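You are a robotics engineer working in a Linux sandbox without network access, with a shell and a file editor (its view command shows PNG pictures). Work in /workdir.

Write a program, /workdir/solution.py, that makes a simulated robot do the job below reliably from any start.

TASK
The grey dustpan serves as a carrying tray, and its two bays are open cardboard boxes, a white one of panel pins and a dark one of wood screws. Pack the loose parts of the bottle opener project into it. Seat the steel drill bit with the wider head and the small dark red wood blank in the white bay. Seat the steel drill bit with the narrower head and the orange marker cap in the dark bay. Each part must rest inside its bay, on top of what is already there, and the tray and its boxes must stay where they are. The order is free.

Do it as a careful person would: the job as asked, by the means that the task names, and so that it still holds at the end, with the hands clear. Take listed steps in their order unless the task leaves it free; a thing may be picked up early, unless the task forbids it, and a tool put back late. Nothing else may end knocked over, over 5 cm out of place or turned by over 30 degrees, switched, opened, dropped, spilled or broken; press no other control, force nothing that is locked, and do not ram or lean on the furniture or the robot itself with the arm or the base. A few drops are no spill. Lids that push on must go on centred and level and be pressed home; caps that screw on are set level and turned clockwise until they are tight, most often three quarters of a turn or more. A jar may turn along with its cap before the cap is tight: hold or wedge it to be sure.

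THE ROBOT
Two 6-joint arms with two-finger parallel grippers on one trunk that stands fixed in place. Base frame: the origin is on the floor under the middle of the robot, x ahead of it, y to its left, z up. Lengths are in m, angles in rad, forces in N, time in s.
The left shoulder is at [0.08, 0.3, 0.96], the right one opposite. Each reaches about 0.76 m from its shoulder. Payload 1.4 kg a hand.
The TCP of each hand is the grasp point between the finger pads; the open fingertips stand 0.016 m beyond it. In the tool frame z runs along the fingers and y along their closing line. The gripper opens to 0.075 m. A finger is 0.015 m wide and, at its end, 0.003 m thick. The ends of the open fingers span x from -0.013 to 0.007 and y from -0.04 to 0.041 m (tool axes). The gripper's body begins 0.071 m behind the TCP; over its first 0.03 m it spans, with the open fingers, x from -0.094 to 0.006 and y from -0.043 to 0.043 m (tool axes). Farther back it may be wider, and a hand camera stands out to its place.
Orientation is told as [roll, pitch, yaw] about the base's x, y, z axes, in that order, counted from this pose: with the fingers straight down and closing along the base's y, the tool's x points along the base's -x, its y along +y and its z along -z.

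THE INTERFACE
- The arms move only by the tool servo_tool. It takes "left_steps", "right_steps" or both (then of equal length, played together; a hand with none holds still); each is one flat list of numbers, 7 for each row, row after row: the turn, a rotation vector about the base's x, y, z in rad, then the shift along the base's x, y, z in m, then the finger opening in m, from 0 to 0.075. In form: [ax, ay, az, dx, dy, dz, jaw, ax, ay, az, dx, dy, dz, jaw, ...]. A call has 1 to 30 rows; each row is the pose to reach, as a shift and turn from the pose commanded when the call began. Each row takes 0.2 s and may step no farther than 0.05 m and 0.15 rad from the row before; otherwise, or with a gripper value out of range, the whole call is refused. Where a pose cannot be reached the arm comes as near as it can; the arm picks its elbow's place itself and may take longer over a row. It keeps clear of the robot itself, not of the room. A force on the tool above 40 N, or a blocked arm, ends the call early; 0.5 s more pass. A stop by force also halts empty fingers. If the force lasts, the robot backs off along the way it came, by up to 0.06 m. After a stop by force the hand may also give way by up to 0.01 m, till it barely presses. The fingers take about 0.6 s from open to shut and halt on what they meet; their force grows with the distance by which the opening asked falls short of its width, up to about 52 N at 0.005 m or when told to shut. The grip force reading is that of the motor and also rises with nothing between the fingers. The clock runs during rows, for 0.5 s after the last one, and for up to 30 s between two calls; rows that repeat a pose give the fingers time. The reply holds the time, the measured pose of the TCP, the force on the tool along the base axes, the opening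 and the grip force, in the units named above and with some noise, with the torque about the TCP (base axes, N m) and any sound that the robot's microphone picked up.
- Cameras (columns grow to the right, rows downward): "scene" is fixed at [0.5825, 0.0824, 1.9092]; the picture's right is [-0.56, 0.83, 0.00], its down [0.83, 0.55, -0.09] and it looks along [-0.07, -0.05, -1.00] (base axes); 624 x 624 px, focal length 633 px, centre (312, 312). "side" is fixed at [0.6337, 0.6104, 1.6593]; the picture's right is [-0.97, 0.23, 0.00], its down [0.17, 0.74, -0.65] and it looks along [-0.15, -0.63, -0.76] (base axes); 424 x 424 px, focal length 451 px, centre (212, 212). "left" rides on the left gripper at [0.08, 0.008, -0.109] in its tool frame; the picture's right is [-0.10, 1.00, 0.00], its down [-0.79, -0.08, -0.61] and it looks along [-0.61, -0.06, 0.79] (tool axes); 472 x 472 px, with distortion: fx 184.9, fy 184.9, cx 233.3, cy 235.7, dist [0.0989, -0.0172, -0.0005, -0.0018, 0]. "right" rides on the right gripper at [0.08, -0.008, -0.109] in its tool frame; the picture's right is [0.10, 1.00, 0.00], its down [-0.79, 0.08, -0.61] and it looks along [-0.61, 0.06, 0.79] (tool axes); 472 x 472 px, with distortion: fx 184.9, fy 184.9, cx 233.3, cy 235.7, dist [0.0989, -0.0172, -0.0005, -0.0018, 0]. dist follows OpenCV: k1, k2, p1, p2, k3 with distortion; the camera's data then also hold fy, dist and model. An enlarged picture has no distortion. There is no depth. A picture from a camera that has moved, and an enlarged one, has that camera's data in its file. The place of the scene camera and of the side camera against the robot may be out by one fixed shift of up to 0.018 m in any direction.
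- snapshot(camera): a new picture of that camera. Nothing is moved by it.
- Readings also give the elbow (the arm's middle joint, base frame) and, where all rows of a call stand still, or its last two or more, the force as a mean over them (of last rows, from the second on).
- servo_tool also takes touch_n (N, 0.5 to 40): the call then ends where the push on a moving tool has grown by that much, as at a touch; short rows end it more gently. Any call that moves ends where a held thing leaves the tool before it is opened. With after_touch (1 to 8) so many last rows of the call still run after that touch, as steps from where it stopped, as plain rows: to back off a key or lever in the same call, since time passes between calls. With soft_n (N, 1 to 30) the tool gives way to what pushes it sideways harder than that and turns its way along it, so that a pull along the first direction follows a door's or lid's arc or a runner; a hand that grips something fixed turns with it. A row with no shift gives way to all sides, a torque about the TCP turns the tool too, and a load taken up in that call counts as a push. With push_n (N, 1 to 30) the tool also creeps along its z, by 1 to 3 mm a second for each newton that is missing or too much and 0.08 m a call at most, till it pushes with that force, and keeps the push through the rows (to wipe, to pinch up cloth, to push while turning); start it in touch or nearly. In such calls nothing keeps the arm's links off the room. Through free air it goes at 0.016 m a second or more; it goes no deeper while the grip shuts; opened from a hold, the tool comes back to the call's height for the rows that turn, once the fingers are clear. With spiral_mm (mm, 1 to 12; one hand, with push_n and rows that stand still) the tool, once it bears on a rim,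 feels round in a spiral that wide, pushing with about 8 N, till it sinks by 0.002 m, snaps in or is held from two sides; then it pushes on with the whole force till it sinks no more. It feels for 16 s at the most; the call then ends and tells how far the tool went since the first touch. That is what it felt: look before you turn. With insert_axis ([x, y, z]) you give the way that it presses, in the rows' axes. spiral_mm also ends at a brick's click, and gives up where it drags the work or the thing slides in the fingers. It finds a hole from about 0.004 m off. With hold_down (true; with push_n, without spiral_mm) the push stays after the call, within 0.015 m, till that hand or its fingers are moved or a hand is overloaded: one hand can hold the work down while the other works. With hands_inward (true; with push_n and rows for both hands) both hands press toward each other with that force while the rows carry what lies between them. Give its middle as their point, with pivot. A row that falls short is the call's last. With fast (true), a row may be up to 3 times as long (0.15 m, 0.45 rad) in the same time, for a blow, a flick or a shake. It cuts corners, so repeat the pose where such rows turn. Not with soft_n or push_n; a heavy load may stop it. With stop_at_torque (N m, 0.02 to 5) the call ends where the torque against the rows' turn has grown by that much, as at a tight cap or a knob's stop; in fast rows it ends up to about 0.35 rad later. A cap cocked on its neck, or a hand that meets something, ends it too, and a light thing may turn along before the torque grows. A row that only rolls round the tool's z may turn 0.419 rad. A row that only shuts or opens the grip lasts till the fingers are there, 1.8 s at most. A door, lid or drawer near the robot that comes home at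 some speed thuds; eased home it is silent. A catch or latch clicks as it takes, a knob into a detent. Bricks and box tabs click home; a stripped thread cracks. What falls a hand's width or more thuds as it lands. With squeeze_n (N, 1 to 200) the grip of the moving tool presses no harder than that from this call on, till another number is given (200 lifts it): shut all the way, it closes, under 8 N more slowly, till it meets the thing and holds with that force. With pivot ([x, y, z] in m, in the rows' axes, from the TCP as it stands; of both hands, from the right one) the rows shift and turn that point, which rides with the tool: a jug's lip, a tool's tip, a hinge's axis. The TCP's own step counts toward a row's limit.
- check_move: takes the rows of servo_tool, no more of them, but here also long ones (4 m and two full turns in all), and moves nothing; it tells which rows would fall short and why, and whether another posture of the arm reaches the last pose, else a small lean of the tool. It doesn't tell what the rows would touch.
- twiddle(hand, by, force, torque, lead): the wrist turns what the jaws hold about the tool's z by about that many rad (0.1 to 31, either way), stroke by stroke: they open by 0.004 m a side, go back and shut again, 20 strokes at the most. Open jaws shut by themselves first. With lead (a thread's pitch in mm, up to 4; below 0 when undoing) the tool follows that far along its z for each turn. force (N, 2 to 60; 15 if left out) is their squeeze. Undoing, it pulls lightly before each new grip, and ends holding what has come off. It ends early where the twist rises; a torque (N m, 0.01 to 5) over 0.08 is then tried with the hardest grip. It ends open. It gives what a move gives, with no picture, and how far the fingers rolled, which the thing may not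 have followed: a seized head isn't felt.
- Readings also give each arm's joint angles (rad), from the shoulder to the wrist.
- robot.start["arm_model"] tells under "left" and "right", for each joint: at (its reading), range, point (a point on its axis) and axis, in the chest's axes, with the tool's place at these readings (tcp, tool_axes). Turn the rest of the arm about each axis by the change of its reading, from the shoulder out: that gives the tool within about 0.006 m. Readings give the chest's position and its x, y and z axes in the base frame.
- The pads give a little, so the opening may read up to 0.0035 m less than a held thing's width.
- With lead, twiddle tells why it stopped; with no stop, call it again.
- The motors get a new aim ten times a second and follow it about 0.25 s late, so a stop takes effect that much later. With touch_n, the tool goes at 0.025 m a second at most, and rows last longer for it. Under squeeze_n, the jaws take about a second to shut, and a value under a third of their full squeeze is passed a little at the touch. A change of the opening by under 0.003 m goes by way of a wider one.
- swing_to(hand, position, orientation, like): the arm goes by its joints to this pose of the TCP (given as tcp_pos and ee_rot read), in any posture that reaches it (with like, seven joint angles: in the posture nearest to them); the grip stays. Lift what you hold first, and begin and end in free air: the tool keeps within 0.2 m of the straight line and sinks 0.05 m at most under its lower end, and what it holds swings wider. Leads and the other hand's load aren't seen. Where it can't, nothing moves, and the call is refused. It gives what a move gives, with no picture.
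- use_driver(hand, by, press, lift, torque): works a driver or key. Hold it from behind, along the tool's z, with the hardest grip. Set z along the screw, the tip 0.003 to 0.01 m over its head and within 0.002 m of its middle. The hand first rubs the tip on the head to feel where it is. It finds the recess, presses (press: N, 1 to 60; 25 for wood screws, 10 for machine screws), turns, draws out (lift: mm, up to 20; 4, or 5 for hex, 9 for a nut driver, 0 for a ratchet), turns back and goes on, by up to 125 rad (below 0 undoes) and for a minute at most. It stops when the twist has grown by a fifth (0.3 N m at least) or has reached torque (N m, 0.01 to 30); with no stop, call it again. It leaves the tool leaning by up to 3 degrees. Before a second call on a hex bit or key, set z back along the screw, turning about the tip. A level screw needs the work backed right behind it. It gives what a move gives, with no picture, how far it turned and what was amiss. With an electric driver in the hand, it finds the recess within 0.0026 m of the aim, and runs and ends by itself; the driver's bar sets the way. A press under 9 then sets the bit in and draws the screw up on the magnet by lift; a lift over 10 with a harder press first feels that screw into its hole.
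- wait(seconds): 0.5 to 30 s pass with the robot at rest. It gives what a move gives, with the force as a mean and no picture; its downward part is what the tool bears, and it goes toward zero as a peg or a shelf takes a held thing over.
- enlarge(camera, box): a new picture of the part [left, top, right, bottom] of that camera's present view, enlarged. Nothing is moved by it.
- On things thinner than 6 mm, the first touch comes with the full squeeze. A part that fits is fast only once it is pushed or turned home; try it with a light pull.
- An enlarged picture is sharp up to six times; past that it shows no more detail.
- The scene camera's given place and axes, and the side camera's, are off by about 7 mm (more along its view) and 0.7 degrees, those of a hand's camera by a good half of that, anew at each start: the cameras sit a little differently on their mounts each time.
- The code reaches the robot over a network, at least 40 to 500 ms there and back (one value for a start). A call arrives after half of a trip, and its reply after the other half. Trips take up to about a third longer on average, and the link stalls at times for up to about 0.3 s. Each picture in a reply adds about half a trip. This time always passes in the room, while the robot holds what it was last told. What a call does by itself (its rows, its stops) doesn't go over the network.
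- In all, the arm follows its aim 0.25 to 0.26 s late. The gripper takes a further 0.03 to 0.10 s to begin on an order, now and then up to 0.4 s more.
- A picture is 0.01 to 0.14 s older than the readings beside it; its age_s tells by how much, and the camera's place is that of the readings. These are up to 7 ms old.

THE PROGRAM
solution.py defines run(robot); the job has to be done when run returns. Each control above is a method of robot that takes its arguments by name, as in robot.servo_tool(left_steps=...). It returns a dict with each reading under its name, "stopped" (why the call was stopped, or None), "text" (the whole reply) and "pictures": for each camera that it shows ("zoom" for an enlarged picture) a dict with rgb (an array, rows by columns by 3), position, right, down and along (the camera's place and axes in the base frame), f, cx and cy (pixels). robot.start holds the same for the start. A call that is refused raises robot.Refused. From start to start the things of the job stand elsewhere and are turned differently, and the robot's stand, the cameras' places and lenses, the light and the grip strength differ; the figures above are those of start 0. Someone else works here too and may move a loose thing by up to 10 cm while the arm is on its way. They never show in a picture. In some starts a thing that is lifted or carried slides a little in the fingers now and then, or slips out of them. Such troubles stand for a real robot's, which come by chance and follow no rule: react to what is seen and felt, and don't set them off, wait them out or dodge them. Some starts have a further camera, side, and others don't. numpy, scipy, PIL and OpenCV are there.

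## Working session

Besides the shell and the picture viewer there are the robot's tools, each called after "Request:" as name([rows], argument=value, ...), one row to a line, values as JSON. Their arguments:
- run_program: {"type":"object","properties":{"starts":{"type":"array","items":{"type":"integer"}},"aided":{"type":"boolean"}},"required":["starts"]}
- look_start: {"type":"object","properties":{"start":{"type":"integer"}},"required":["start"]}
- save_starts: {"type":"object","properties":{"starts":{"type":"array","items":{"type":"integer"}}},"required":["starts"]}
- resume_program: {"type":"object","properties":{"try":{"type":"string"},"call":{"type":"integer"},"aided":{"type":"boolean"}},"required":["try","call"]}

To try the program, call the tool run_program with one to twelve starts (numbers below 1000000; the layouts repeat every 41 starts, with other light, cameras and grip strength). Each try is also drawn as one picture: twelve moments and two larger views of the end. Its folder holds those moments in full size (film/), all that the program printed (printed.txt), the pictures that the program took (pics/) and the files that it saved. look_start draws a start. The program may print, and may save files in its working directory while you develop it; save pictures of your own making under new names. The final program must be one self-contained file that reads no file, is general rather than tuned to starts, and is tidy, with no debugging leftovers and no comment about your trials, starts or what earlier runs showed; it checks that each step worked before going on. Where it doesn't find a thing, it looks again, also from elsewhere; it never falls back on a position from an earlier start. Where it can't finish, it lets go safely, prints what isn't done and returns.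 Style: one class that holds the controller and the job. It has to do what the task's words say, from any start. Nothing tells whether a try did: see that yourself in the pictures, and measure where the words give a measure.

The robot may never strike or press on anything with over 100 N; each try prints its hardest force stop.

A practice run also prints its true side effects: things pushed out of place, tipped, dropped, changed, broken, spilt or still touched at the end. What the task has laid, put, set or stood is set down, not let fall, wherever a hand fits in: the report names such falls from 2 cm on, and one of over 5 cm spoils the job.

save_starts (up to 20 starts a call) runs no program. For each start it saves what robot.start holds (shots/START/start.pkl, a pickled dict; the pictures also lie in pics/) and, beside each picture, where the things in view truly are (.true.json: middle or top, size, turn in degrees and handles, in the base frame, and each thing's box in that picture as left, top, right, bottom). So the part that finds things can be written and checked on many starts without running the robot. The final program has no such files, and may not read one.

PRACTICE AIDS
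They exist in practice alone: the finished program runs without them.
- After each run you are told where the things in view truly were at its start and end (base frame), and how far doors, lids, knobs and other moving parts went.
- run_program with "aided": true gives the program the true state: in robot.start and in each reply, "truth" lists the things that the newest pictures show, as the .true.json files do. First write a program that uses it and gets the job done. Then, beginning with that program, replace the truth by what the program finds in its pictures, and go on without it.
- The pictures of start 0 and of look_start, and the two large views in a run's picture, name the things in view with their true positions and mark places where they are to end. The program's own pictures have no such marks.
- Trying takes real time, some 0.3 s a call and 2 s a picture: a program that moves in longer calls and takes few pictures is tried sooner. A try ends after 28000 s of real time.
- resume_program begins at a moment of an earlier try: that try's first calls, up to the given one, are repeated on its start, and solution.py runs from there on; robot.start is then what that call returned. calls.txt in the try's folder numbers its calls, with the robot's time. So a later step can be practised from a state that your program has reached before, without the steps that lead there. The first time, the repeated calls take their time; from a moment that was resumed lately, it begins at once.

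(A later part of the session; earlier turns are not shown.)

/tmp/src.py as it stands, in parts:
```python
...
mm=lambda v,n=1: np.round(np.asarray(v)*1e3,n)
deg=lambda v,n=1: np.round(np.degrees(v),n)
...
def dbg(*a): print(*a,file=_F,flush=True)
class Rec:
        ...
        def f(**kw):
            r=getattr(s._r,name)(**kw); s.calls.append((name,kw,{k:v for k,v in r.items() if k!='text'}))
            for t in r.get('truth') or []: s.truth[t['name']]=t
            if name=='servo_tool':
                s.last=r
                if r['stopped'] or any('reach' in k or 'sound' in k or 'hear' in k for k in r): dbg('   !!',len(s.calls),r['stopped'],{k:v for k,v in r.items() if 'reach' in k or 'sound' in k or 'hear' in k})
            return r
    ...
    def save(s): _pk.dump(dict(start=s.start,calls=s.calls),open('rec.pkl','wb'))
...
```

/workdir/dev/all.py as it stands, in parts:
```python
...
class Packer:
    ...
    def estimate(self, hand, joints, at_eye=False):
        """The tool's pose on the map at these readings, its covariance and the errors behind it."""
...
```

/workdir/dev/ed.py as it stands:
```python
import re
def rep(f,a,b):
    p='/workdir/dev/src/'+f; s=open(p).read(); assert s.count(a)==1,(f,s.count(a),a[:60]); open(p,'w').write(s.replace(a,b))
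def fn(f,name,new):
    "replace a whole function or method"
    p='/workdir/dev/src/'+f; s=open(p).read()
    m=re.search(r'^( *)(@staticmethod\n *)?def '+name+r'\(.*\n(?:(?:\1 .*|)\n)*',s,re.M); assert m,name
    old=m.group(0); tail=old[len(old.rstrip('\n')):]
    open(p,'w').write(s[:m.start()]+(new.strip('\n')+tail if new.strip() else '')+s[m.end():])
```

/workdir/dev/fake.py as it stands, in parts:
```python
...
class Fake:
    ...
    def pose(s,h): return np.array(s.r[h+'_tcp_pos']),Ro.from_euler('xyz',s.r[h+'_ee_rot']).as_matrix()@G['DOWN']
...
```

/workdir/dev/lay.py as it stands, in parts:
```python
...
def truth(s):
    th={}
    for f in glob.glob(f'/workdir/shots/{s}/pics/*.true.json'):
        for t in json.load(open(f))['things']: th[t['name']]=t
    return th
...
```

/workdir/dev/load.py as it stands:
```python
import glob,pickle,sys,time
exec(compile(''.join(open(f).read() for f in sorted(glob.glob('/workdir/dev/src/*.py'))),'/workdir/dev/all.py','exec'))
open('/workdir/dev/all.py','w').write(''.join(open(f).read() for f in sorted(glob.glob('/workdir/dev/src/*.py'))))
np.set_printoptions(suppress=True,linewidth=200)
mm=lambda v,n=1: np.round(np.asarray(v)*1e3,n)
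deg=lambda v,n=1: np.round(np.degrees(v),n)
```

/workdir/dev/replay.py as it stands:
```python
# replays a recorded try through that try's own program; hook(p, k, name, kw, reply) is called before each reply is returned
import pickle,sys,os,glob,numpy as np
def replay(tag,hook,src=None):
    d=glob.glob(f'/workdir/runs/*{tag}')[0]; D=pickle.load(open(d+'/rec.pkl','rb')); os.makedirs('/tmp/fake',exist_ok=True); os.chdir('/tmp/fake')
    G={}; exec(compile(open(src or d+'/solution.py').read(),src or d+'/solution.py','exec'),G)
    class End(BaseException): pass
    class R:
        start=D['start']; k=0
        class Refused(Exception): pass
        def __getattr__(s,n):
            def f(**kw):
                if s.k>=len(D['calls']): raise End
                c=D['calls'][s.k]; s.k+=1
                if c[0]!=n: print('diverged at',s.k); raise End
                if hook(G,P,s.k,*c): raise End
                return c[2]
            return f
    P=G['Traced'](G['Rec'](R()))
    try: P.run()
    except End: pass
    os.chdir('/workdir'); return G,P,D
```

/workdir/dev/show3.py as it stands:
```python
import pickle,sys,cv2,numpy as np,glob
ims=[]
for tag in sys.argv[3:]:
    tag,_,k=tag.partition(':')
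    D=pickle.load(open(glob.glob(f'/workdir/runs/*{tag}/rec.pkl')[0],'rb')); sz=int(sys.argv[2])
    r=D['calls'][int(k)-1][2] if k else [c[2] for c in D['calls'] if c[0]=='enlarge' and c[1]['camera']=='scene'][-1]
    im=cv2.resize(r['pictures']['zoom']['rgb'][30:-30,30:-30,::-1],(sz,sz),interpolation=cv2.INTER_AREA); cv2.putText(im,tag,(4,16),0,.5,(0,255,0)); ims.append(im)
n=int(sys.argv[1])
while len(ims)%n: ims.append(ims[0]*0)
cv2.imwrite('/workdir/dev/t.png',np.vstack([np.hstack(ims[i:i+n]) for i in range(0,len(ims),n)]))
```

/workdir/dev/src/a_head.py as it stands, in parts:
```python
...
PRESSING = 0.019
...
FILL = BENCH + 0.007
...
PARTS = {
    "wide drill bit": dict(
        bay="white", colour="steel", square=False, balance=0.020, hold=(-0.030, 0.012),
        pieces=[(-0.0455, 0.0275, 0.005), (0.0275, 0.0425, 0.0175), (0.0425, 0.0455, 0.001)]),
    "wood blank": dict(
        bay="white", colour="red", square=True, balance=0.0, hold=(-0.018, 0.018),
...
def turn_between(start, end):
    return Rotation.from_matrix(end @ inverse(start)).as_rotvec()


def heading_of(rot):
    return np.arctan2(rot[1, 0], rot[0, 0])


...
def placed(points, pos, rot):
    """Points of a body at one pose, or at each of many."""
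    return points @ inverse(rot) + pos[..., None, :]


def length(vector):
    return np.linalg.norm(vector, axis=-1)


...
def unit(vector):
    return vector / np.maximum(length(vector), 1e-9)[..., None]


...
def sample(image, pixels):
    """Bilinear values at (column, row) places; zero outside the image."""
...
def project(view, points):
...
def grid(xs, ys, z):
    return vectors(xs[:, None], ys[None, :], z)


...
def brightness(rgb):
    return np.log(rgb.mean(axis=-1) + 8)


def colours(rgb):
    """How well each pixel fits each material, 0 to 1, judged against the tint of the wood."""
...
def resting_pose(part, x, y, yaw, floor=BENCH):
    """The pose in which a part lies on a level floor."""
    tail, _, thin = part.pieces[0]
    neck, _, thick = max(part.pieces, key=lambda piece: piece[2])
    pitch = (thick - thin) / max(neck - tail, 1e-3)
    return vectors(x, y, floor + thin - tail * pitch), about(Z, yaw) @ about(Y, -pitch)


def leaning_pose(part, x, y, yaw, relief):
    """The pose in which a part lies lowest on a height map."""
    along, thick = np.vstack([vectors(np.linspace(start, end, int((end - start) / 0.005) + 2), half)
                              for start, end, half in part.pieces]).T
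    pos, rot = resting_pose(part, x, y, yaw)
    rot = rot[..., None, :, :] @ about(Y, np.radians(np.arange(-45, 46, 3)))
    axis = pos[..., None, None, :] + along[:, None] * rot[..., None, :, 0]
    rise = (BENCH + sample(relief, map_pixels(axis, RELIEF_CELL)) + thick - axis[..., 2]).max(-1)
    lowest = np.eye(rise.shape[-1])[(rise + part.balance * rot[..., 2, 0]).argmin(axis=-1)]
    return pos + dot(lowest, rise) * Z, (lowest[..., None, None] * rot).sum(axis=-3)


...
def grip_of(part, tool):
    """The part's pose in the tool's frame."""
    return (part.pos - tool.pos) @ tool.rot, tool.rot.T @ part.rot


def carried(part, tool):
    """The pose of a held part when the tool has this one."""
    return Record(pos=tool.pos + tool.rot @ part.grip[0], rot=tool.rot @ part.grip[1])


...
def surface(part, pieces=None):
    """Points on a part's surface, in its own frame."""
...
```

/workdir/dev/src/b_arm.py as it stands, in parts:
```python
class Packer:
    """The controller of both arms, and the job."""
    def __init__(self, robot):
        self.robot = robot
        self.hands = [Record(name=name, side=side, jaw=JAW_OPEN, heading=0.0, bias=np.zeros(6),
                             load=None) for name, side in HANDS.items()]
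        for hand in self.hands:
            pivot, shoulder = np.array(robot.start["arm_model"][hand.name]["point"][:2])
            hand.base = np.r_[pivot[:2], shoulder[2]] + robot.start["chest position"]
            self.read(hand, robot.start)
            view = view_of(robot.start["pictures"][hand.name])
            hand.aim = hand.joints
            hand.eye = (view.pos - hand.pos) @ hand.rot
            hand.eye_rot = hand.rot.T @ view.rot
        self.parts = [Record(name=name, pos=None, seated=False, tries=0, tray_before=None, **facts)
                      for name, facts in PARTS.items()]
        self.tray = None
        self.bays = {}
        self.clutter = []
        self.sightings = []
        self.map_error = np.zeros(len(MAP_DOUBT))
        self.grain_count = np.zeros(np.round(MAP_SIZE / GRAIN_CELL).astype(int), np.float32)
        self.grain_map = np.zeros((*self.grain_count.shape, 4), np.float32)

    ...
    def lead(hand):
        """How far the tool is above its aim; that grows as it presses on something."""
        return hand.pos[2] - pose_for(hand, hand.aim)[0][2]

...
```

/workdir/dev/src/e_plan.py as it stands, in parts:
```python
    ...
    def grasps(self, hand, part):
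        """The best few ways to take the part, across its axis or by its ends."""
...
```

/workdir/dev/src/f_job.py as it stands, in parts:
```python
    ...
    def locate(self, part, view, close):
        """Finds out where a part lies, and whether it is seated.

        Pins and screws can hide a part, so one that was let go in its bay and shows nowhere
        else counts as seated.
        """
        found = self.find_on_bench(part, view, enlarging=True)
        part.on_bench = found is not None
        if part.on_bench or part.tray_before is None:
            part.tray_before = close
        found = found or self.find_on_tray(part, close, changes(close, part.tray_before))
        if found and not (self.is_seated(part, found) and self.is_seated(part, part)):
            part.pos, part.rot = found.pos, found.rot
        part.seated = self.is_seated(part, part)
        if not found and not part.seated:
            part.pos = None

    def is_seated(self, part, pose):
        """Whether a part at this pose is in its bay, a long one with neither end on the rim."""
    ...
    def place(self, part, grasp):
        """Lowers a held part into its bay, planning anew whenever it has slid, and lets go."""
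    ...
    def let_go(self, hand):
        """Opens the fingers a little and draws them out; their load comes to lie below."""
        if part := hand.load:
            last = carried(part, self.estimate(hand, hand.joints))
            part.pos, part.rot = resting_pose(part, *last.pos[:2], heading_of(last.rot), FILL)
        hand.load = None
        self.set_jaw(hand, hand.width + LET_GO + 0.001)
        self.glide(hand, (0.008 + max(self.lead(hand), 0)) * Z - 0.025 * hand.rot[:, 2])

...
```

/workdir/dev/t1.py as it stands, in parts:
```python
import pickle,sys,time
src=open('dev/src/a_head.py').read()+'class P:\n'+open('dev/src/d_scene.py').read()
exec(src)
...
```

```bash
cd /workdir/dev; python3 - <<'E'
from ed import *
rep('f_job.py','''        if found and not (self.is_seated(part, found) and self.is_seated(part, part)):
            part.pos, part.rot = found.pos, found.rot
        part.seated = self.is_seated(part, part)
        if not found and not part.seated:
            part.pos = None
''','''        part.seated = self.is_seated(part, found or part)
        if part.seated:
            part.pos, part.rot = settled(part, found or part)
        else:
            part.pos, part.rot = (found.pos, found.rot) if found else (None, None)
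''')
rep('f_job.py','''            last = carried(part, self.estimate(hand, hand.joints))
            part.pos, part.rot = resting_pose(part, *last.pos[:2], heading_of(last.rot), FILL)
''','''            part.pos, part.rot = settled(part, carried(part, self.estimate(hand, hand.joints)))
''')
rep('a_head.py','''def leaning_pose(''','''def settled(part, pose):
    """The pose in which a part lies on the boxes' fill, straight below this one."""
    return resting_pose(part, *pose.pos[:2], heading_of(pose.rot), FILL)


def leaning_pose(''')
E
cat > trace.py <<'E'
NAMES={'wide':'35 mm Forstner bit','wood':'red hardwood blank','narr':'20 mm Forstner bit','mark':'orange marker cap'}
BOX={'white':'box of panel pins','dark':'box of wood screws'}
I=lambda v:'['+' '.join('%d'%round(x) for x in np.ravel(v))+']'
F=lambda v:'['+' '.join('%.1f'%x for x in np.ravel(v))+']'
_print=print
def print(*a,**k):
    if 'file' in k: _print(*a,**k)
    else: dbg('SAY',*a)
class Traced(Packer):
    def tr(s,part):
        t=s.robot.truth.get(NAMES[part.name[:4]]); b=s.robot.truth.get(BOX[part.bay])
        return t and b and I(mm(np.array(t['centre'])-np.array(b['centre'])*[1,1,0]))+'t%d'%t['tilt'] or ''
    def rel(s,part,pos): return I(mm(pos-s.bays[part.bay].pos*[1,1,0]))
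    def n(s): return '#%d'%len(s.robot.calls)
    def match_grain(s,*a): s.lastfit=Packer.match_grain(s,*a); return s.lastfit
    def sight(s,h,v):
        s.lastfit=None; e=s.estimate(h,h.joints,True); r=Packer.sight(s,h,v); f=s.lastfit
        dbg(s.n(),'  sight' if r else 'NO SIGHT',h.name[0],*(['%.2f'%f.score,F(mm(f.pos-e.pos)),F(deg(turn_between(e.rot,f.rot)))] if f else [])); return r
    def find_eye(s,h):
        e=h.eye; r=Packer.find_eye(s,h); dbg(s.n(),'  eye' if r else 'NO EYE',F(mm(h.eye-e))); return r
    def fit_lying(s,part,*a):
        r=Packer.fit_lying(part,*a); dbg(s.n(),'  fit'+'T'*(len(a)>2),part.name[:4],'%.2f'%r.score,s.rel(part,r.pos),*([F(mm(r.pos-part.pos)),F(deg(turn_between(part.rot,r.rot))[2])] if part.pos is not None else [])); return r
    def fit_held(s,part,*a):
        r=Packer.fit_held(part,*a); d=length(placed(surface(part),*r.grip)-placed(surface(part),*part.grip)).max()
        dbg(s.n(),'  held' if d<.002 and r.score>.3 else 'SLID','%.2f'%r.score,mm(d),I(deg(turn_between(part.grip[1],r.grip[1]))[1]),s.tr(part)); return r
    def steer(s,h,*a,**k):
        n=len(s.robot.calls); r=Packer.steer(s,h,*a,**k); dbg(s.n(),'  steer' if s.lead(h)<PRESSING else 'BLOCKED',len(s.robot.calls)-n,F(mm(r)),'lead',I(mm(s.lead(h))),h.load and s.tr(h.load) or ''); return r
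    def set_jaw(s,h,w):
        p=h.pos; r=Packer.set_jaw(s,h,w); dbg(s.n(),'  jaw',mm(w),mm(h.width),'moved',F(mm(h.pos-p))); return r
    def plan(s,part,*a):
        g=Packer.plan(s,part,*a); dbg(s.n(),'PLAN',part.name[:4],s.tr(part),*([g.hand.name[0],'w%d'%mm(g.width),'%.0f %.0f'%(g.cost-g.release.cost,g.release.cost),'tilt',I(deg(np.arccos(-g.rot[2,2]))),I(mm(g.release.place[:3])),I(deg(g.release.place[3:6]))] if g else [])); return g
    def plan_release(s,h,part,grip,w,near=None):
        r=Packer.plan_release(s,h,part,grip,w,near)
        if near: dbg(s.n(),'  replan' if r.cost<near.cost+3 else 'REPLAN','%.0f'%r.cost,I(mm(r.place[:3])),I(deg(r.place[3:6])))
        return r
    def let_go(s,h):
        part=h.load; a=part and s.tr(part); Packer.let_go(s,h); dbg(s.n(),'LETGO',a,part and s.tr(part))
    def locate(s,part,*a):
        old=part.pos; Packer.locate(s,part,*a)
        if part.seated: dbg(s.n(),'SEATED',part.name[:4],s.rel(part,part.pos),s.tr(part))
        elif part.pos is None: dbg(s.n(),'LOST',part.name[:4],s.tr(part))
        elif not part.on_bench or old is not None and length(old-part.pos)>.006: dbg(s.n(),'FOUND',part.name[:4],part.on_bench,s.rel(part,part.pos),'t%d'%(90+deg(np.arcsin(part.rot[2,0]))),s.tr(part))
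    def plan_pull(s,part):
        g=Packer.plan_pull(s,part); dbg(s.n(),'PULL','%.0f'%g.cost,mm(g.opening),I(mm(g.shift))); return g
def run(robot):
    R=Rec(robot); t=_time.process_time()
    try: globals().get('Faulty',Traced)(R).run()
    finally: R.save(); dbg('CPU %.0f'%(_time.process_time()-t))
E
cat > sum.sh <<'E'
#!/bin/sh
cd /workdir; for d in runs/$1*; do printf "== $d"; grep -E '^(#[0-9]* )?[A-Z]|!!' $d/dbg.txt | grep -v 'SAY The .* is seated' | cut -c1-170 | sed 's/  */ /g; s/lead //' | tr '\n' ' ' | sed 's/\(#[0-9]*\) PLAN/\n\1/g; s/#[0-9]* \(SEATED\) [a-z]*/\1/g; s/#[0-9]* LETGO/LETGO/g'; echo; done
E
./mk.sh dev/trace.py; cd /workdir; time N=2500 python3 dev/fake.py 1 2>&1 | tail -40 | cut -c1-160
```

```text
#593 SLID 0.08 14.4 [10] [-99 -143 906]t90
#596   steer 3 [0.2 -0.1 -1.6] lead [0] [-99 -143 906]t90
#597   jaw 17.0 17.0 moved [0.0 0.0 0.0]
#598 LETGO [-99 -143 906]t90 [-99 -143 906]t90
#603   fit wide 0.65 [-35 159 913] [0.0 0.0 0.0] [0.0]
#604   fit wood 0.85 [-24 244 911] [0.0 0.0 0.0] [0.0]
#605   fit narr 0.67 [11 -117 908] [0.0 0.0 0.0] [0.0]
#606   fit mark 0.89 [-101 -142 907] [-111.8 -139.6 -7.0] [1.8]
#606 FOUND mark True [-101 -142 907] t90 [-99 -143 906]t90
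#606 PLAN mark [-99 -143 906]t90 r w13 0 3 tilt [0] [4 -10 -17] [180 -3 26]
#607   jaw 75.0 75.0 moved [0.0 0.0 0.0]
#609   sight r 1.00 [-0.0 0.6 -0.0] [0.0 -0.0 0.1]
#609   fit mark 0.75 [-101 -149 907] [0.6 -6.5 0.0] [0.0]
#611   steer 1 [0.1 0.2 -0.0] lead [0] 
#612   sight r 1.00 [0.0 -0.6 0.0] [-0.0 0.0 -0.1]
#612   fit mark 0.72 [-101 -148 907] [0.0 1.2 0.0] [0.0]
#613   jaw 29.6 29.6 moved [0.0 0.0 0.0]
#617   steer 4 [0.0 0.0 0.8] lead [0] 
#618   jaw 0.0 10.0 moved [0.0 0.0 0.0]
#621 SLID 0.28 27.7 [23] [-99 -143 906]t90
#621   replan 3 [3 -7 -18] [193 3 26]
#624   sight r 0.99 [-0.1 -0.1 -0.0] [0.0 0.0 -0.0]
#625 SLID 0.04 2.6 [0] [-99 -143 906]t90
#627   steer 1 [0.1 0.1 -1.4] lead [0] [-99 -143 906]t90
#628   sight r 0.96 [-0.2 -0.1 0.1] [0.0 -0.0 0.1]
#629 SLID 0.01 19.8 [23] [-99 -143 906]t90
#632   steer 3 [0.1 0.1 -1.1] lead [0] [-99 -143 906]t90
#633   jaw 17.0 17.0 moved [0.0 0.0 0.0]
#634 LETGO [-99 -143 906]t90 [-99 -143 906]t90
#639   fit wide 0.65 [-35 159 913] [0.0 0.0 0.0] [0.0]
#640   fit wood 0.85 [-24 244 911] [0.0 0.0 0.0] [0.0]
#641   fit narr 0.67 [11 -117 908] [0.0 0.0 0.0] [0.0]
#642   fit mark 0.89 [-101 -142 907] [-108.4 -145.5 -7.0] [167.3]
#642 FOUND mark True [-101 -142 907] t90 [-99 -143 906]t90
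SAY The wide drill bit is NOT known to be seated in the white bay.
SAY The wood blank is NOT known to be seated in the white bay.
SAY The narrow drill bit is NOT known to be seated in the dark bay.
SAY The marker cap is NOT known to be seated in the dark bay.
CPU 258

real	3m55.124s
user	4m8.037s
sys	0m13.774s
```

Request:
run_program(starts=[53,49,59], aided=true)

```text
start 53: the program ran to its end; ended at 313 s after 223 calls; force stops 0; side effects: none; picture: runs/017_start53/film.png
truly, at the start (base frame, m): 35 mm Forstner bit middle [0.588, 0.108, 0.912], turned -90.0 degrees; box of panel pins middle [0.62, -0.05, 0.93], turned -90.0 degrees; red hardwood blank middle [0.726, 0.238, 0.91], turned 179.0 degrees; 20 mm Forstner bit middle [0.633, -0.281, 0.908], turned -90.0 degrees; box of wood screws middle [0.62, -0.163, 0.93], turned -90.0 degrees; orange marker cap middle [0.521, -0.306, 0.906], turned 0.0 degrees; wax tin middle [0.632, 0.35, 0.916], turned -90.0 degrees; wax tin lid middle [0.632, 0.35, 0.931], turned -90.0 degrees; black marker cap middle [0.582, -0.474, 0.907], turned -167.0 degrees; dustpan middle [0.582, -0.101, 0.932], turned 0.0 degrees; black marker middle [0.596, -0.532, 0.906], turned -167.0 degrees; top tool unit drawer middle [0.709, -0.41, 0.779], slid to 0.0 (shut 0.0, open 0.475); cotton rag middle [0.645, 0.558, 0.901], its own corners [[0.532, 0.647, 0.901], [0.554, 0.451, 0.901], [0.751, 0.472, 0.901], [0.729, 0.668, 0.901]], 100% lying open; left finish cupboard door middle [0.511, 0.409, 0.511], turned to 0.0 degrees (shut 0.0, open 108.0); second tool unit drawer middle [0.709, -0.41, 0.635], slid to 0.0 (shut 0.0, open 0.475); battery charger middle [0.842, -0.32, 0.92], turned -90.0 degrees
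truly, at the end (base frame, m): 35 mm Forstner bit middle [0.63, -0.057, 0.919], turned -157.0 degrees; box of panel pins middle [0.621, -0.05, 0.93], turned -88.0 degrees; red hardwood blank middle [0.639, -0.067, 0.931], turned 93.0 degrees; 20 mm Forstner bit middle [0.64, -0.162, 0.915], turned -5.0 degrees; box of wood screws middle [0.62, -0.163, 0.93], turned -90.0 degrees; orange marker cap middle [0.611, -0.158, 0.913], turned -4.0 degrees; black marker cap middle [0.582, -0.474, 0.907], turned -167.0 degrees; wax tin lid middle [0.632, 0.35, 0.931], turned -90.0 degrees; wax tin middle [0.632, 0.35, 0.916], turned -90.0 degrees; black marker middle [0.596, -0.532, 0.906], turned -167.0 degrees; cotton rag middle [0.645, 0.558, 0.901], its own corners [[0.532, 0.647, 0.901], [0.554, 0.451, 0.901], [0.751, 0.472, 0.901], [0.729, 0.668, 0.901]], 100% lying open; dustpan middle [0.582, -0.101, 0.932], turned 0.0 degrees
truly, parts that move: top tool unit drawer slides from 0 (shut) to 475 (open) mm: 0 at the start, 0 to 0 on the way, 0 at the end; left finish cupboard door turns from 0 (shut) to 108 (open) degrees: 0 at the start, 0 to 0 on the way, 0 at the end; second tool unit drawer slides from 0 (shut) to 475 (open) mm: 0 at the start, 0 to 0 on the way, 0 at the end; right finish cupboard door turns from 0 (shut) to 108 (open) degrees: 0 at the start, 0 to 0 on the way, 0 at the end

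start 49: the program ran to its end; ended at 300 s after 243 calls; force stops 0; side effects: none; picture: runs/017_start49/film.png
truly, at the start (base frame, m): 35 mm Forstner bit middle [0.488, 0.258, 0.912], turned -90.0 degrees; box of panel pins middle [0.52, 0.1, 0.93], turned -90.0 degrees; red hardwood blank middle [0.662, 0.23, 0.91], turned 90.0 degrees; 20 mm Forstner bit middle [0.533, -0.131, 0.908], turned -90.0 degrees; box of wood screws middle [0.52, -0.013, 0.93], turned -90.0 degrees; orange marker cap middle [0.421, -0.156, 0.906], turned 0.0 degrees; black marker cap middle [0.482, -0.324, 0.907], turned -167.0 degrees; black marker middle [0.496, -0.382, 0.906], turned -167.0 degrees; wax tin middle [0.532, 0.5, 0.916], turned -90.0 degrees; wax tin lid middle [0.532, 0.5, 0.931], turned -90.0 degrees; top tool unit drawer middle [0.609, -0.26, 0.779], slid to 0.0 (shut 0.0, open 0.475); dustpan middle [0.482, 0.049, 0.932], turned 0.0 degrees; second tool unit drawer middle [0.609, -0.26, 0.635], slid to 0.0 (shut 0.0, open 0.475); right finish cupboard door middle [0.411, 0.221, 0.511], turned to 0.0 degrees (shut 0.0, open 108.0)
truly, at the end (base frame, m): 35 mm Forstner bit middle [0.537, 0.095, 0.919], turned -27.0 degrees; box of panel pins middle [0.521, 0.099, 0.93], turned -90.0 degrees; red hardwood blank middle [0.509, 0.093, 0.918], turned 74.0 degrees; 20 mm Forstner bit middle [0.545, -0.01, 0.915], turned -5.0 degrees; box of wood screws middle [0.52, -0.013, 0.93], turned -90.0 degrees; orange marker cap middle [0.527, -0.003, 0.914], turned -6.0 degrees; black marker cap middle [0.482, -0.324, 0.907], turned -167.0 degrees; black marker middle [0.496, -0.382, 0.906], turned -167.0 degrees; wax tin lid middle [0.532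, 0.5, 0.931], turned -90.0 degrees; wax tin middle [0.532, 0.5, 0.916], turned -90.0 degrees; top tool unit drawer middle [0.609, -0.26, 0.779], slid to 0.0 (shut 0.0, open 0.475); dustpan middle [0.482, 0.049, 0.932], turned 0.0 degrees; cotton rag middle [0.545, 0.708, 0.901], its own corners [[0.432, 0.797, 0.901], [0.454, 0.601, 0.901], [0.651, 0.622, 0.901], [0.629, 0.818, 0.901]], 100% lying open
truly, parts that move: top tool unit drawer slides from 0 (shut) to 475 (open) mm: 0 at the start, 0 to 0 on the way, 0 at the end; second tool unit drawer slides from 0 (shut) to 475 (open) mm: 0 at the start, 0 to 0 on the way, 0 at the end; right finish cupboard door turns from 0 (shut) to 108 (open) degrees: 0 at the start, 0 to 0 on the way, 0 at the end

start 59: the program ran to its end; ended at 328 s after 221 calls; force stops 0; side effects: none; picture: runs/017_start59/film.png
truly, at the start (base frame, m): 35 mm Forstner bit middle [0.588, 0.158, 0.912], turned -90.0 degrees; box of panel pins middle [0.62, 0.0, 0.93], turned -90.0 degrees; red hardwood blank middle [0.714, 0.274, 0.91], turned -14.0 degrees; 20 mm Forstner bit middle [0.633, -0.231, 0.908], turned -90.0 degrees; box of wood screws middle [0.62, -0.113, 0.93], turned -90.0 degrees; orange marker cap middle [0.521, -0.256, 0.906], turned 0.0 degrees; black marker cap middle [0.582, -0.424, 0.907], turned -167.0 degrees; wax tin middle [0.632, 0.4, 0.916], turned -90.0 degrees; wax tin lid middle [0.632, 0.4, 0.931], turned -90.0 degrees; black marker middle [0.596, -0.482, 0.906], turned -167.0 degrees; top tool unit drawer middle [0.709, -0.36, 0.779], slid to 0.0 (shut 0.0, open 0.475); dustpan middle [0.582, -0.051, 0.932], turned 0.0 degrees; cotton rag middle [0.645, 0.608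, 0.901], its own corners [[0.532, 0.697, 0.901], [0.554, 0.501, 0.901], [0.751, 0.522, 0.901], [0.729, 0.718, 0.901]], 100% lying open; second tool unit drawer middle [0.709, -0.36, 0.635], slid to 0.0 (shut 0.0, open 0.475); left finish cupboard door middle [0.511, 0.459, 0.511], turned to 0.0 degrees (shut 0.0, open 108.0); right finish cupboard door middle [0.511, 0.121, 0.511], turned to 0.0 degrees (shut 0.0, open 108.0)
truly, at the end (base frame, m): 35 mm Forstner bit middle [0.636, -0.008, 0.919], turned 5.0 degrees; box of panel pins middle [0.621, -0.001, 0.93], turned -90.0 degrees; red hardwood blank middle [0.605, -0.017, 0.918], turned -84.0 degrees; 20 mm Forstner bit middle [0.642, -0.112, 0.915], turned -6.0 degrees; box of wood screws middle [0.62, -0.115, 0.93], turned -90.0 degrees; orange marker cap middle [0.604, -0.118, 0.913], turned 175.0 degrees; black marker cap middle [0.582, -0.424, 0.907], turned -167.0 degrees; black marker middle [0.596, -0.482, 0.906], turned -167.0 degrees; wax tin lid middle [0.632, 0.4, 0.931], turned -90.0 degrees; wax tin middle [0.632, 0.4, 0.916], turned -90.0 degrees; cotton rag middle [0.645, 0.608, 0.901], its own corners [[0.532, 0.697, 0.901], [0.554, 0.501, 0.901], [0.751, 0.522, 0.901], [0.729, 0.718, 0.901]], 100% lying open
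truly, parts that move: top tool unit drawer slides from 0 (shut) to 475 (open) mm: 0 at the start, 0 to 0 on the way, 0 at the end; second tool unit drawer slides from 0 (shut) to 475 (open) mm: 0 at the start, 0 to 0 on the way, 0 at the end; left finish cupboard door turns from 0 (shut) to 108 (open) degrees: 0 at the start, 0 to 0 on the way, 0 at the end; right finish cupboard door turns from 0 (shut) to 108 (open) degrees: 0 at the start, 0 to 0 on the way, 0 at the end
```

```bash
cd /workdir; dev/sum.sh 017; cat runs/017_start53/dbg.txt | grep -E 'fit' | cut -c1-70 | head -60; python3 dev/show3.py 3 400 017_start53 017_start49 017_start59
```

```text
== runs/017_start49
#42 wide [-32 158 912]t99 l w10 1 4 tilt [30] [-7 -6 -20] [15 -30 -28] #77 SLID 0.40 3.2 [0] [1 3 994]t99 LETGO [4 -6 940]t103 [16 -4 919]t99 SEATED [6 -7 920] [16 -4 919]t99 
#107 wood [142 130 910]t0 l w56 4 12 tilt [44] [-10 -8 -1] [172 2 2] #130 NO SIGHT l 0.22 [-4.0 -3.2 -2.5] [0.1 0.1 0.1] #138 NO SIGHT l LETGO [7 -9 951]t3 [-12 -6 918]t90 SEATED [-13 -7 918] [-12 -6 918]t90 
#150 narr [13 -118 908]t94 r w10 1 4 tilt [36] [6 -6 -19] [167 -30 28] LETGO [6 10 933]t118 [19 4 915]t94 SEATED [4 8 915] [19 4 915]t94 
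#199 mark [-99 -143 906]t90 r w13 0 2 tilt [4] [3 -8 -22] [3 6 -18] LETGO [6 10 928]t87 [7 10 914]t90 SEATED [4 8 914] [7 10 914]t90 CPU 63 
== runs/017_start53
#42 wide [-32 158 912]t99 l w10 1 11 tilt [30] [-4 2 -3] [-11 -22 -46] LETGO [2 -6 946]t111 [11 -8 919]t99 SEATED [-1 -4 920] [11 -8 919]t99 
#94 wood [105 288 910]t0 l w21 2 12 tilt [52] [-12 -6 0] [177 6 37] LETGO [9 -11 953]t33 [18 -14 931]t19 SEATED [15 -20 918] [18 -17 931]t18 
#132 narr [13 -118 908]t94 r w10 1 5 tilt [36] [6 -8 -19] [176 -31 29] LETGO [6 5 935]t119 [20 1 915]t94 SEATED [5 6 915] [20 1 915]t94 
#184 mark [-99 -143 906]t90 r w13 0 2 tilt [0] [4 -11 -21] [3 2 -23] LETGO [11 4 937]t92 [-9 5 913]t90 SEATED [11 4 914] [-9 5 913]t90 CPU 61 
== runs/017_start59
#42 wide [-32 158 912]t99 l w10 1 11 tilt [30] [-5 1 -4] [-9 -25 -43] LETGO [6 -5 955]t108 [14 -7 919]t99 SEATED [6 -3 920] [14 -7 919]t99 
#87 wood [93 274 910]t0 l w21 2 9 tilt [48] [-12 -7 -1] [0 0 -28] LETGO [8 -15 952]t29 [-16 -16 918]t90 SEATED [-19 -19 918] [-16 -16 918]t90 
#126 narr [13 -118 908]t94 r w10 1 8 tilt [32] [6 -10 -15] [174 -29 36] LETGO [10 5 936]t120 [21 2 915]t94 SEATED [11 5 915] [21 2 915]t94 
#171 mark [-99 -143 906]t90 r w52 3 3 tilt [16] [-1 -11 -18] [184 -3 26] #191 SLID 0.88 2.2 [0] [-97 -143 942]t91 #201 SLID 0.60 9.2 [0] [7 -3 973]t88 #205 SLID 0.67 7.1 [0] [14 0 979]t87 LETGO [11 -4 937]t86 [-16 -3 913]t90 SEATED [-6 0 914] [-16 -3 913]t90 CPU 63 
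#6   fit wide 0.72 [-34 161 913]
#7   fit wood 0.87 [108 290 911]
#8   fit narr 0.67 [10 -117 908]
#9   fit mark 0.90 [-103 -142 907]
#45   fit wide 0.63 [-35 160 913] [-0.3 -0.6 0.0] [0.4]
#49   fit wide 0.66 [-35 160 913] [0.1 -0.0 0.0] [0.0]
#88   fit wide 0.52 [10 -228 913] [10.9 -224.1 -7.0] [82.0]
#89   fit wide 0.20 [-429 -308 913] [-427.5 -304.4 -7.0] [-163.4]
#90   fit wide 0.15 [-420 -107 913] [-418.4 -103.3 -7.0] [-9.0]
#91   fit wide 0.48 [-37 -448 913] [-35.3 -444.4 -7.0] [-155.4]
#91   fitT wide 0.15 [11 -5 922] [12.1 -0.7 2.3] [18.7]
#91   fitT wide 0.14 [-1 -5 922] [0.2 -0.5 2.3] [-167.0]
#91   fitT wide 0.10 [54 43 950] [55.8 47.2 30.7] [118.5]
#92   fit wood 0.87 [107 290 911] [-0.0 0.0 0.0] [0.0]
#93   fit narr 0.67 [10 -117 908] [-0.3 0.1 0.0] [-0.1]
#94   fit mark 0.90 [-103 -142 907] [0.1 0.0 0.0] [-0.1]
#97   fit wood 0.90 [108 290 911] [0.8 0.3 0.0] [-0.5]
#100   fit wood 0.86 [110 290 911] [1.4 0.3 0.0] [0.8]
#130   fitT wood 0.76 [15 -20 922] [9.1 -5.9 4.4] [-175.3]
#130   fitT wood 0.71 [15 -19 919] [8.6 -5.7 1.5] [5.6]
#131   fit narr 0.67 [10 -117 908] [0.3 -0.1 0.0] [0.1]
#132   fit mark 0.90 [-102 -142 907] [0.0 -0.0 0.0] [0.0]
#135   fit narr 0.64 [11 -117 908] [0.2 0.5 0.0] [-0.5]
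#139   fit narr 0.63 [10 -116 908] [-1.0 0.3 0.0] [0.1]
#180   fit narr 0.19 [-430 -180 908] [-434.6 -186.1 -7.0] [15.4]
#181   fit narr 0.15 [-428 28 908] [-432.6 21.3 -7.0] [-171.4]
#182   fit narr 0.59 [-36 -334 908] [-40.9 -340.2 -7.0] [-157.6]
#183   fit narr 0.62 [-24 -389 908] [-29.2 -395.6 -7.0] [-156.2]
#183   fitT narr 0.05 [24 -92 908] [19.1 -97.9 -7.0] [101.5]
#183   fitT narr 0.27 [22 -16 946] [16.7 -22.1 31.3] [160.6]
#183   fitT narr 0.05 [23 -84 908] [17.7 -90.7 -7.0] [107.9]
#183   fitT narr 0.27 [22 -16 946] [16.5 -22.0 31.3] [160.8]
#184   fit mark 0.90 [-102 -142 907] [-0.0 0.0 0.0] [-0.0]
#187   fit mark 0.87 [-103 -139 907] [-0.6 2.7 0.0] [0.6]
#190   fit mark 0.87 [-103 -140 907] [-0.0 -0.7 0.0] [-0.3]
```

View /workdir/dev/t.png

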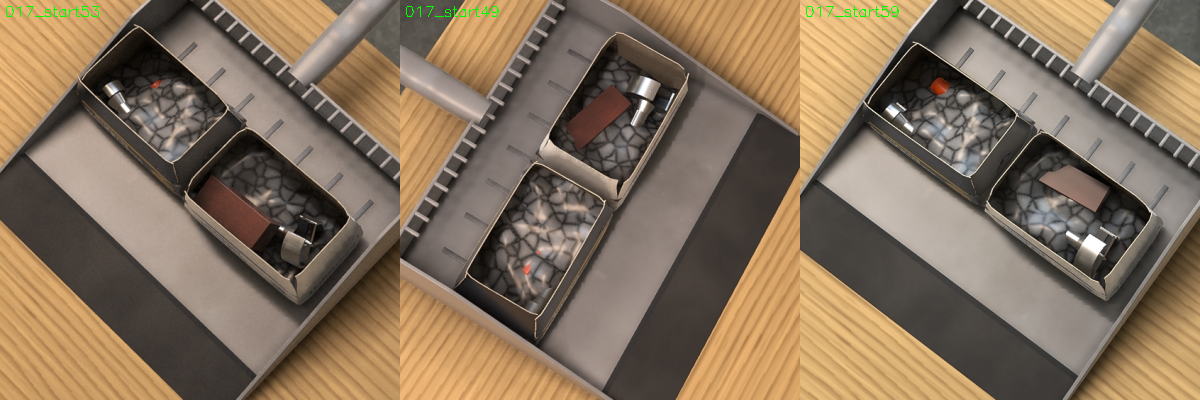

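```bash
cd /workdir; grep -h 'PLAN \(wide\|mark\)' runs/016*/dbg.txt runs/015*/dbg.txt | sed 's/^#[0-9]* PLAN//' | sort | cut -c1-100; cat > dev/collect5.py <<'E'
# the program's state at each plan, and every has_size call
import sys,pickle,copy; sys.path.insert(0,'/workdir/dev')
from replay import *
from types import SimpleNamespace as N
for tag in sys.argv[1:]:
    out=[]; sizes=[]; st={}
    def hook(G,p,k,n,kw,r):
        if not st:
            st['on']=1; old=p.plan; hs=p.has_size
            def pl(part):
                d={k:v for k,v in p.__dict__.items() if k in('hands','parts','tray','bays','clutter','sightings','map_error')}
                d['parts']=[N(**{k:v for k,v in q.__dict__.items() if k not in('tray_before','marks','grasp')}) for q in d['parts']]
                out.append((p.parts.index(part),copy.deepcopy(d))); return old(part)
            def sz(part,view,pose):
                v=copy.copy(view); v.rgb=v.rgb.astype('u1'); T=p.robot.truth; t=T[G['NAMES'][part.name[:4]]]; b=T[G['BOX'][part.bay]]
                sizes.append(N(name=part.name,view=v,pose=pose,real=np.linalg.norm((np.array(t['centre'])-b['centre']-pose.pos+p.bays[part.bay].pos)[:2])<.02)); return hs(part,view,pose)
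            p.plan=pl; p.has_size=sz
    replay(tag,hook); pickle.dump(out,open(f'/workdir/dev/plans_{tag}.pkl','wb')); pickle.dump(sizes,open(f'/workdir/dev/sizes_{tag}.pkl','wb')); print(tag,len(out),len(sizes))
E
(python3 dev/collect5.py 017_start59 & python3 dev/collect5.py 017_start53 017_start49; wait); cat dev/t6.py
```

```text
 mark [-97 -143 906]t90 r 0 0 4 tilt [8] [4 -10 -12] [180 -8 32]
 mark [-99 -142 906]t90 r 0 1 4 tilt [12] [7 -10 -14] [2 11 -30]
 mark [-99 -143 906]t90 r 0 0 2 tilt [0] [9 -9 -21] [5 0 -21]
 mark [-99 -143 906]t90 r 0 0 2 tilt [16] [9 -11 -23] [181 -16 23]
 mark [-99 -143 906]t90 r 0 0 2 tilt [4] [0 -10 -21] [3 8 -22]
 mark [-99 -143 906]t90 r 0 0 2 tilt [4] [1 -5 -22] [181 -5 14]
 mark [-99 -143 906]t90 r 0 0 2 tilt [4] [11 -7 -23] [4 3 -16]
 mark [-99 -143 906]t90 r 0 0 2 tilt [4] [7 -11 -21] [182 -6 24]
 mark [-99 -143 906]t90 r 0 0 3 tilt [4] [5 -10 -16] [183 -4 28]
 mark [-99 -143 906]t90 r 0 0 3 tilt [4] [9 -9 -18] [6 3 -23]
 mark [-99 -143 906]t90 r 0 0 4 tilt [16] [5 -10 -15] [177 -15 30]
 mark [-99 -143 906]t90 r 0 1 4 tilt [12] [0 -10 -14] [-3 12 -30]
 mark [-99 -143 906]t90 r 0 1 4 tilt [12] [6 -10 -14] [181 -11 31]
 mark [-99 -143 906]t90 r 1 3 3 tilt [12] [4 -9 -19] [187 1 29]
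 wide [-32 158 912]t99 l 0 1 10 tilt [30] [-4 -4 -5] [-1 -27 -45]
 wide [-32 158 912]t99 l 0 1 10 tilt [30] [-4 2 -2] [-11 -22 -47]
 wide [-32 158 912]t99 l 0 1 10 tilt [30] [-5 -4 -5] [1 -26 -46]
 wide [-32 158 912]t99 l 0 1 4 tilt [30] [-6 -10 -18] [11 -27 -32]
 wide [-32 158 912]t99 l 0 1 4 tilt [30] [-7 -5 -17] [13 -31 -27]
 wide [-32 158 912]t99 l 0 1 4 tilt [30] [-7 -6 -18] [14 -28 -31]
 wide [-32 158 912]t99 l 0 1 5 tilt [15] [1 2 -13] [-10 23 1]
 wide [-32 158 912]t99 l 0 1 5 tilt [30] [-6 -6 -12] [16 -25 -39]
 wide [-32 158 912]t99 l 0 1 5 tilt [30] [-7 -7 -15] [12 -30 -35]
 wide [-32 158 912]t99 l 0 1 8 tilt [30] [-5 -6 -6] [15 -23 -48]
 wide [-32 158 912]t99 l 0 1 9 tilt [30] [-4 -6 -5] [15 -25 -48]
 wide [-32 158 912]t99 l 0 1 9 tilt [30] [-4 -6 -6] [14 -24 -48]
 wide [-32 158 912]t99 l 0 1 9 tilt [30] [-5 -6 -6] [14 -26 -47]
 wide [-32 158 912]t99 l 0 1 9 tilt [30] [-5 -8 -6] [6 -25 -47]
017_start59 4 10
017_start53 4 8
017_start49 4 7
exec(open('dev/load.py').read())
sys.path.insert(0,'dev'); from lay import truth
I=lambda v:'['+' '.join('%d'%round(x) for x in np.ravel(v))+']'
def desc(p,h,part,g):
    r=g.release; bay=p.bays[part.bay]; gp,gr=grip_of(part,g); pos=r.pos+r.rot@gp; rot=r.rot@gr
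    pts=placed(surface(part),pos,rot); pts=pts+over(RIM,pts[:,2:])*r.up; m=(bay.half-CARD-np.abs(((pts-bay.pos)@bay.rot)[:,:2])).min(0)
    room=clearance(placed(gripper_points(g.width+LET_GO),r.pos,r.rot),p.obstacles(part)).min()
    rest=placed(part.balance*X[None],*resting_pose(part,0,0,0,FILL))[0,2]
    J=lambda t:I(joints_for(h,t.pos,t.rot)[[2,3,5]]*100)
    return f"{part.name[:4]} {h.name[0]}{g.by_ends} gc {g.cost-r.cost:.0f} t{deg(np.arccos(-g.rot[2,2])):.0f} grip {I(mm(gp)[::2])} {J(g)} | rc {r.cost:.0f} {I(mm(r.place[:3]))} {I(deg(r.place[3:6]))} s{r.place[6]:.2f} {J(r)} marg {I(mm(m))} room {mm(room):.0f} drop {mm(pos[2]+part.balance*rot[2,0]-rest):.0f}",pos,rot
def setup(s):
    T=truth(s); p=Packer(Record(start=pickle.load(open(f'shots/{s}/start.pkl','rb')))); w=np.array(T['box of panel pins']['centre'])*[1,1,0]
    p.tray=Record(pos=w+[.025,-.051,BENCH],rot=np.eye(3))
    p.bays=dict(white=Record(pos=w+[0,0,RIM],rot=about(Z,np.pi/2),half=np.array([.0497,.032])),dark=Record(pos=w+[0,-.113,RIM],rot=about(Z,np.pi/2),half=np.array([.0462,.029])))
    p.clutter=[block(Record(pos=w+[.012,.4,BENCH],rot=np.eye(3)),[-.045,-.045,0],[.045,.045,.042])]
    for part,n,y in zip(p.parts,['35 mm Forstner bit','red hardwood blank','20 mm Forstner bit','orange marker cap'],(149,T['red hardwood blank']['yaw'],166,90)):
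        part.pos,part.rot=resting_pose(part,*T[n]['centre'][:2],np.radians(y))
    return p,w
if __name__=='__main__':
  for s in map(int,sys.argv[1:]):
    p,w=setup(s); print('start',s,w[:2])
    for part in p.parts:
        t=time.time(); g=p.plan(part); c=g.cost-g.release.cost; g.release=p.plan_release(g.hand,part,grip_of(part,g),g.width,g.release); g.cost=c+g.release.cost
        d,pos,rot=desc(p,g.hand,part,g); print('  ',d,'%.0fs'%(time.time()-t))
        part.pos,part.rot=resting_pose(part,*pos[:2],np.arctan2(rot[1,0],rot[0,0]),FILL)
```

```bash
cd /workdir/dev; cat > t36.py <<'E'
from load import *
I=lambda v:'['+' '.join('%d'%round(x) for x in np.ravel(v))+']'
def state(tag,i):
    k,d=pickle.load(open(f'plans_{tag}.pkl','rb'))[i]; P=Packer.__new__(Packer); P.__dict__.update(d); return P,P.parts[k]
if __name__=='__main__':
  P,part=state(sys.argv[1],int(sys.argv[2])); print({k:mm(b.half) for k,b in P.bays.items()},[deg(h.bias) for h in P.hands])
  for c in P.clutter: print('clutter',mm(c.pos-part.pos,0),mm(c.half,0))
  for h in P.hands:
    for g in P.grasps(h,part):
        r=P.plan_release(h,part,grip_of(part,g),g.width); print(h.name,'w%d'%mm(g.width),'%.1f %.1f'%(g.cost,r.cost),I(deg(np.arccos(-g.rot[2,2]))),I(mm(grip_of(part,g)[0])),I(mm(r.place[:3])),I(deg(r.place[3:6])))
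E
python3 t36.py 017_start59 3; cat > t37.py <<'E'
from load import *
ims=[]
for f in sorted(glob.glob('sizes_*.pkl')):
    for c in pickle.load(open(f,'rb')):
        part=Record(name=c.name,**PARTS[c.name]); view=c.view; view.rgb=view.rgb.astype('f'); pose=c.pose
        ray = unit(pose.pos - view.pos); side = unit(np.cross(pose.rot[:, 0], ray)); axes = np.array([np.cross(ray, side), side, ray])
        around = pose.pos + grid(np.arange(-95, 96), np.arange(-30, 31), 0) @ axes / 1000
        sh=colours(view.rgb); other = np.maximum(1 - sh[part.colour], view.hidden)
        mask = ndimage.maximum_filter(sample(other, project(view, around)) < 0.5, 3)
        patches, _ = ndimage.label(mask); patch=patches == patches[85:105, 30].max()
        size = (np.ptp(np.argwhere(patch), axis=0) - 1) / 1000
        lw = size / np.ptp(surface(part) @ pose.rot.T @ axes[:2].T, axis=0); L=brightness(view.rgb); L=L-np.average(L,weights=sh['wood']); l=sample(L,project(view,around))[50:140,27:34]
        print(f[-6:-4],c.name[:4],c.real,'%.2f'%pose.score,np.round(lw,2),np.round(np.percentile(l,[25,50,75,90]),2))
        im=sample(view.rgb,project(view,around))[...,::-1].astype('u1'); ims.append(np.vstack([im,patch[...,None]*np.uint8([255,255,255])]))
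cv2.imwrite('t.png',np.hstack(ims[:25]))
E
python3 t37.py
```

```text
{'dark': array([45.9, 28.6]), 'white': array([49.4, 31.6])} [array([ 1.6,  0.6, -0.2,  1.4, -1.2,  2.1]), array([ 0.7, -0.2,  0.1, -2.3,  0.7,  1.1])]
clutter [410. 239.  14.] [39. 30. 21.]
clutter [318. -19.  14.] [67. 44. 21.]
clutter [ 148. -253.   -1.] [13.  6.  6.]
clutter [102. 652.  14.] [44. 44. 21.]
clutter [  71. -196.    1.] [60.  7.  7.]
clutter [  45. -206.   -0.] [9. 6. 6.]
clutter [ 68. 774.  14.] [31. 41. 21.]
clutter [  -8. -148.   -1.] [6. 6. 6.]
left w13 386.2 6.1 [58] [3 0 26] [7 -7 -8] [183 15 17]
left w13 3728.7 5.8 [52] [12 0 36] [-1 -7 -14] [174 36 42]
left w13 3768.1 5.9 [46] [13 0 33] [-6 -6 -12] [166 30 35]
left w13 6056.8 5.7 [46] [-13 0 34] [-2 -7 -9] [171 13 20]
left w13 7176.1 6.5 [32] [16 0 24] [2 0 -8] [150 23 23]
right w52 2.9 3.0 [12] [0 0 12] [-2 -9 -17] [183 -4 30]
right w52 2.9 2.8 [16] [0 0 12] [-1 -11 -18] [184 -3 26]
right w13 3.2 3.7 [6] [0 0 12] [0 -11 -14] [179 -7 26]
right w13 3.2 3.8 [5] [0 0 12] [3 -11 -15] [3 3 -36]
right w13 3.4 4.1 [17] [0 0 13] [-2 -8 -14] [175 -16 26]
49 wide True 0.59 [1.02 0.83] [-0.15 -0.02  0.53  0.54]
49 narr True 0.57 [1.  0.8] [-0.4  -0.28  0.14  0.43]
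49 wide False 0.45 [0.99 0.46] [-0.39 -0.28  0.21  0.43]
49 wide False 0.56 [1.55 1.71] [-1.08 -0.82 -0.62 -0.4 ]
49 narr True 0.57 [1.  0.8] [-0.41 -0.29  0.12  0.43]
49 narr True 0.57 [1.  0.8] [-0.41 -0.29  0.12  0.43]
49 narr False 0.65 [1.55 2.98] [-1.08 -0.81 -0.6  -0.39]
53 wide True 0.72 [1.   0.87] [-0.23 -0.13  0.22  0.6 ]
53 narr True 0.67 [0.99 0.85] [-0.41 -0.26  0.18  0.5 ]
53 wide False 0.52 [0.99 0.49] [-0.4  -0.27  0.17  0.51]
53 wide False 0.48 [1.39 0.46] [-1.03 -0.81 -0.67 -0.38]
53 narr True 0.67 [1.   0.85] [-0.4  -0.26  0.14  0.51]
53 narr True 0.67 [0.99 0.85] [-0.41 -0.27  0.17  0.5 ]
53 narr False 0.59 [1.58 0.8 ] [-1.07 -0.83 -0.69 -0.4 ]
53 narr False 0.62 [1.65 0.75] [-0.87 -0.8  -0.65 -0.34]
59 wide True 0.66 [0.99 0.86] [-0.25 -0.15  0.26  0.5 ]
59 narr True 0.66 [0.98 0.85] [-0.42 -0.25  0.23  0.4 ]
59 wide False 0.47 [0.97 0.49] [-0.42 -0.26  0.23  0.4 ]
59 wide False 0.48 [1.55 1.7 ] [-1.   -0.77 -0.6  -0.29]
59 wide False 0.44 [0.94 1.34] [-0.55 -0.52 -0.48 -0.45]
59 narr True 0.67 [0.98 0.85] [-0.42 -0.25  0.22  0.4 ]
59 narr True 0.64 [0.98 0.85] [-0.43 -0.28  0.14  0.4 ]
59 narr False 0.60 [1.67 2.77] [-1.05 -0.8  -0.62 -0.32]
59 narr False 0.62 [1.63 0.7 ] [-0.84 -0.77 -0.6  -0.08]
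59 narr False 0.50 [1.39 1.95] [-0.55 -0.54 -0.48 -0.3 ]
```

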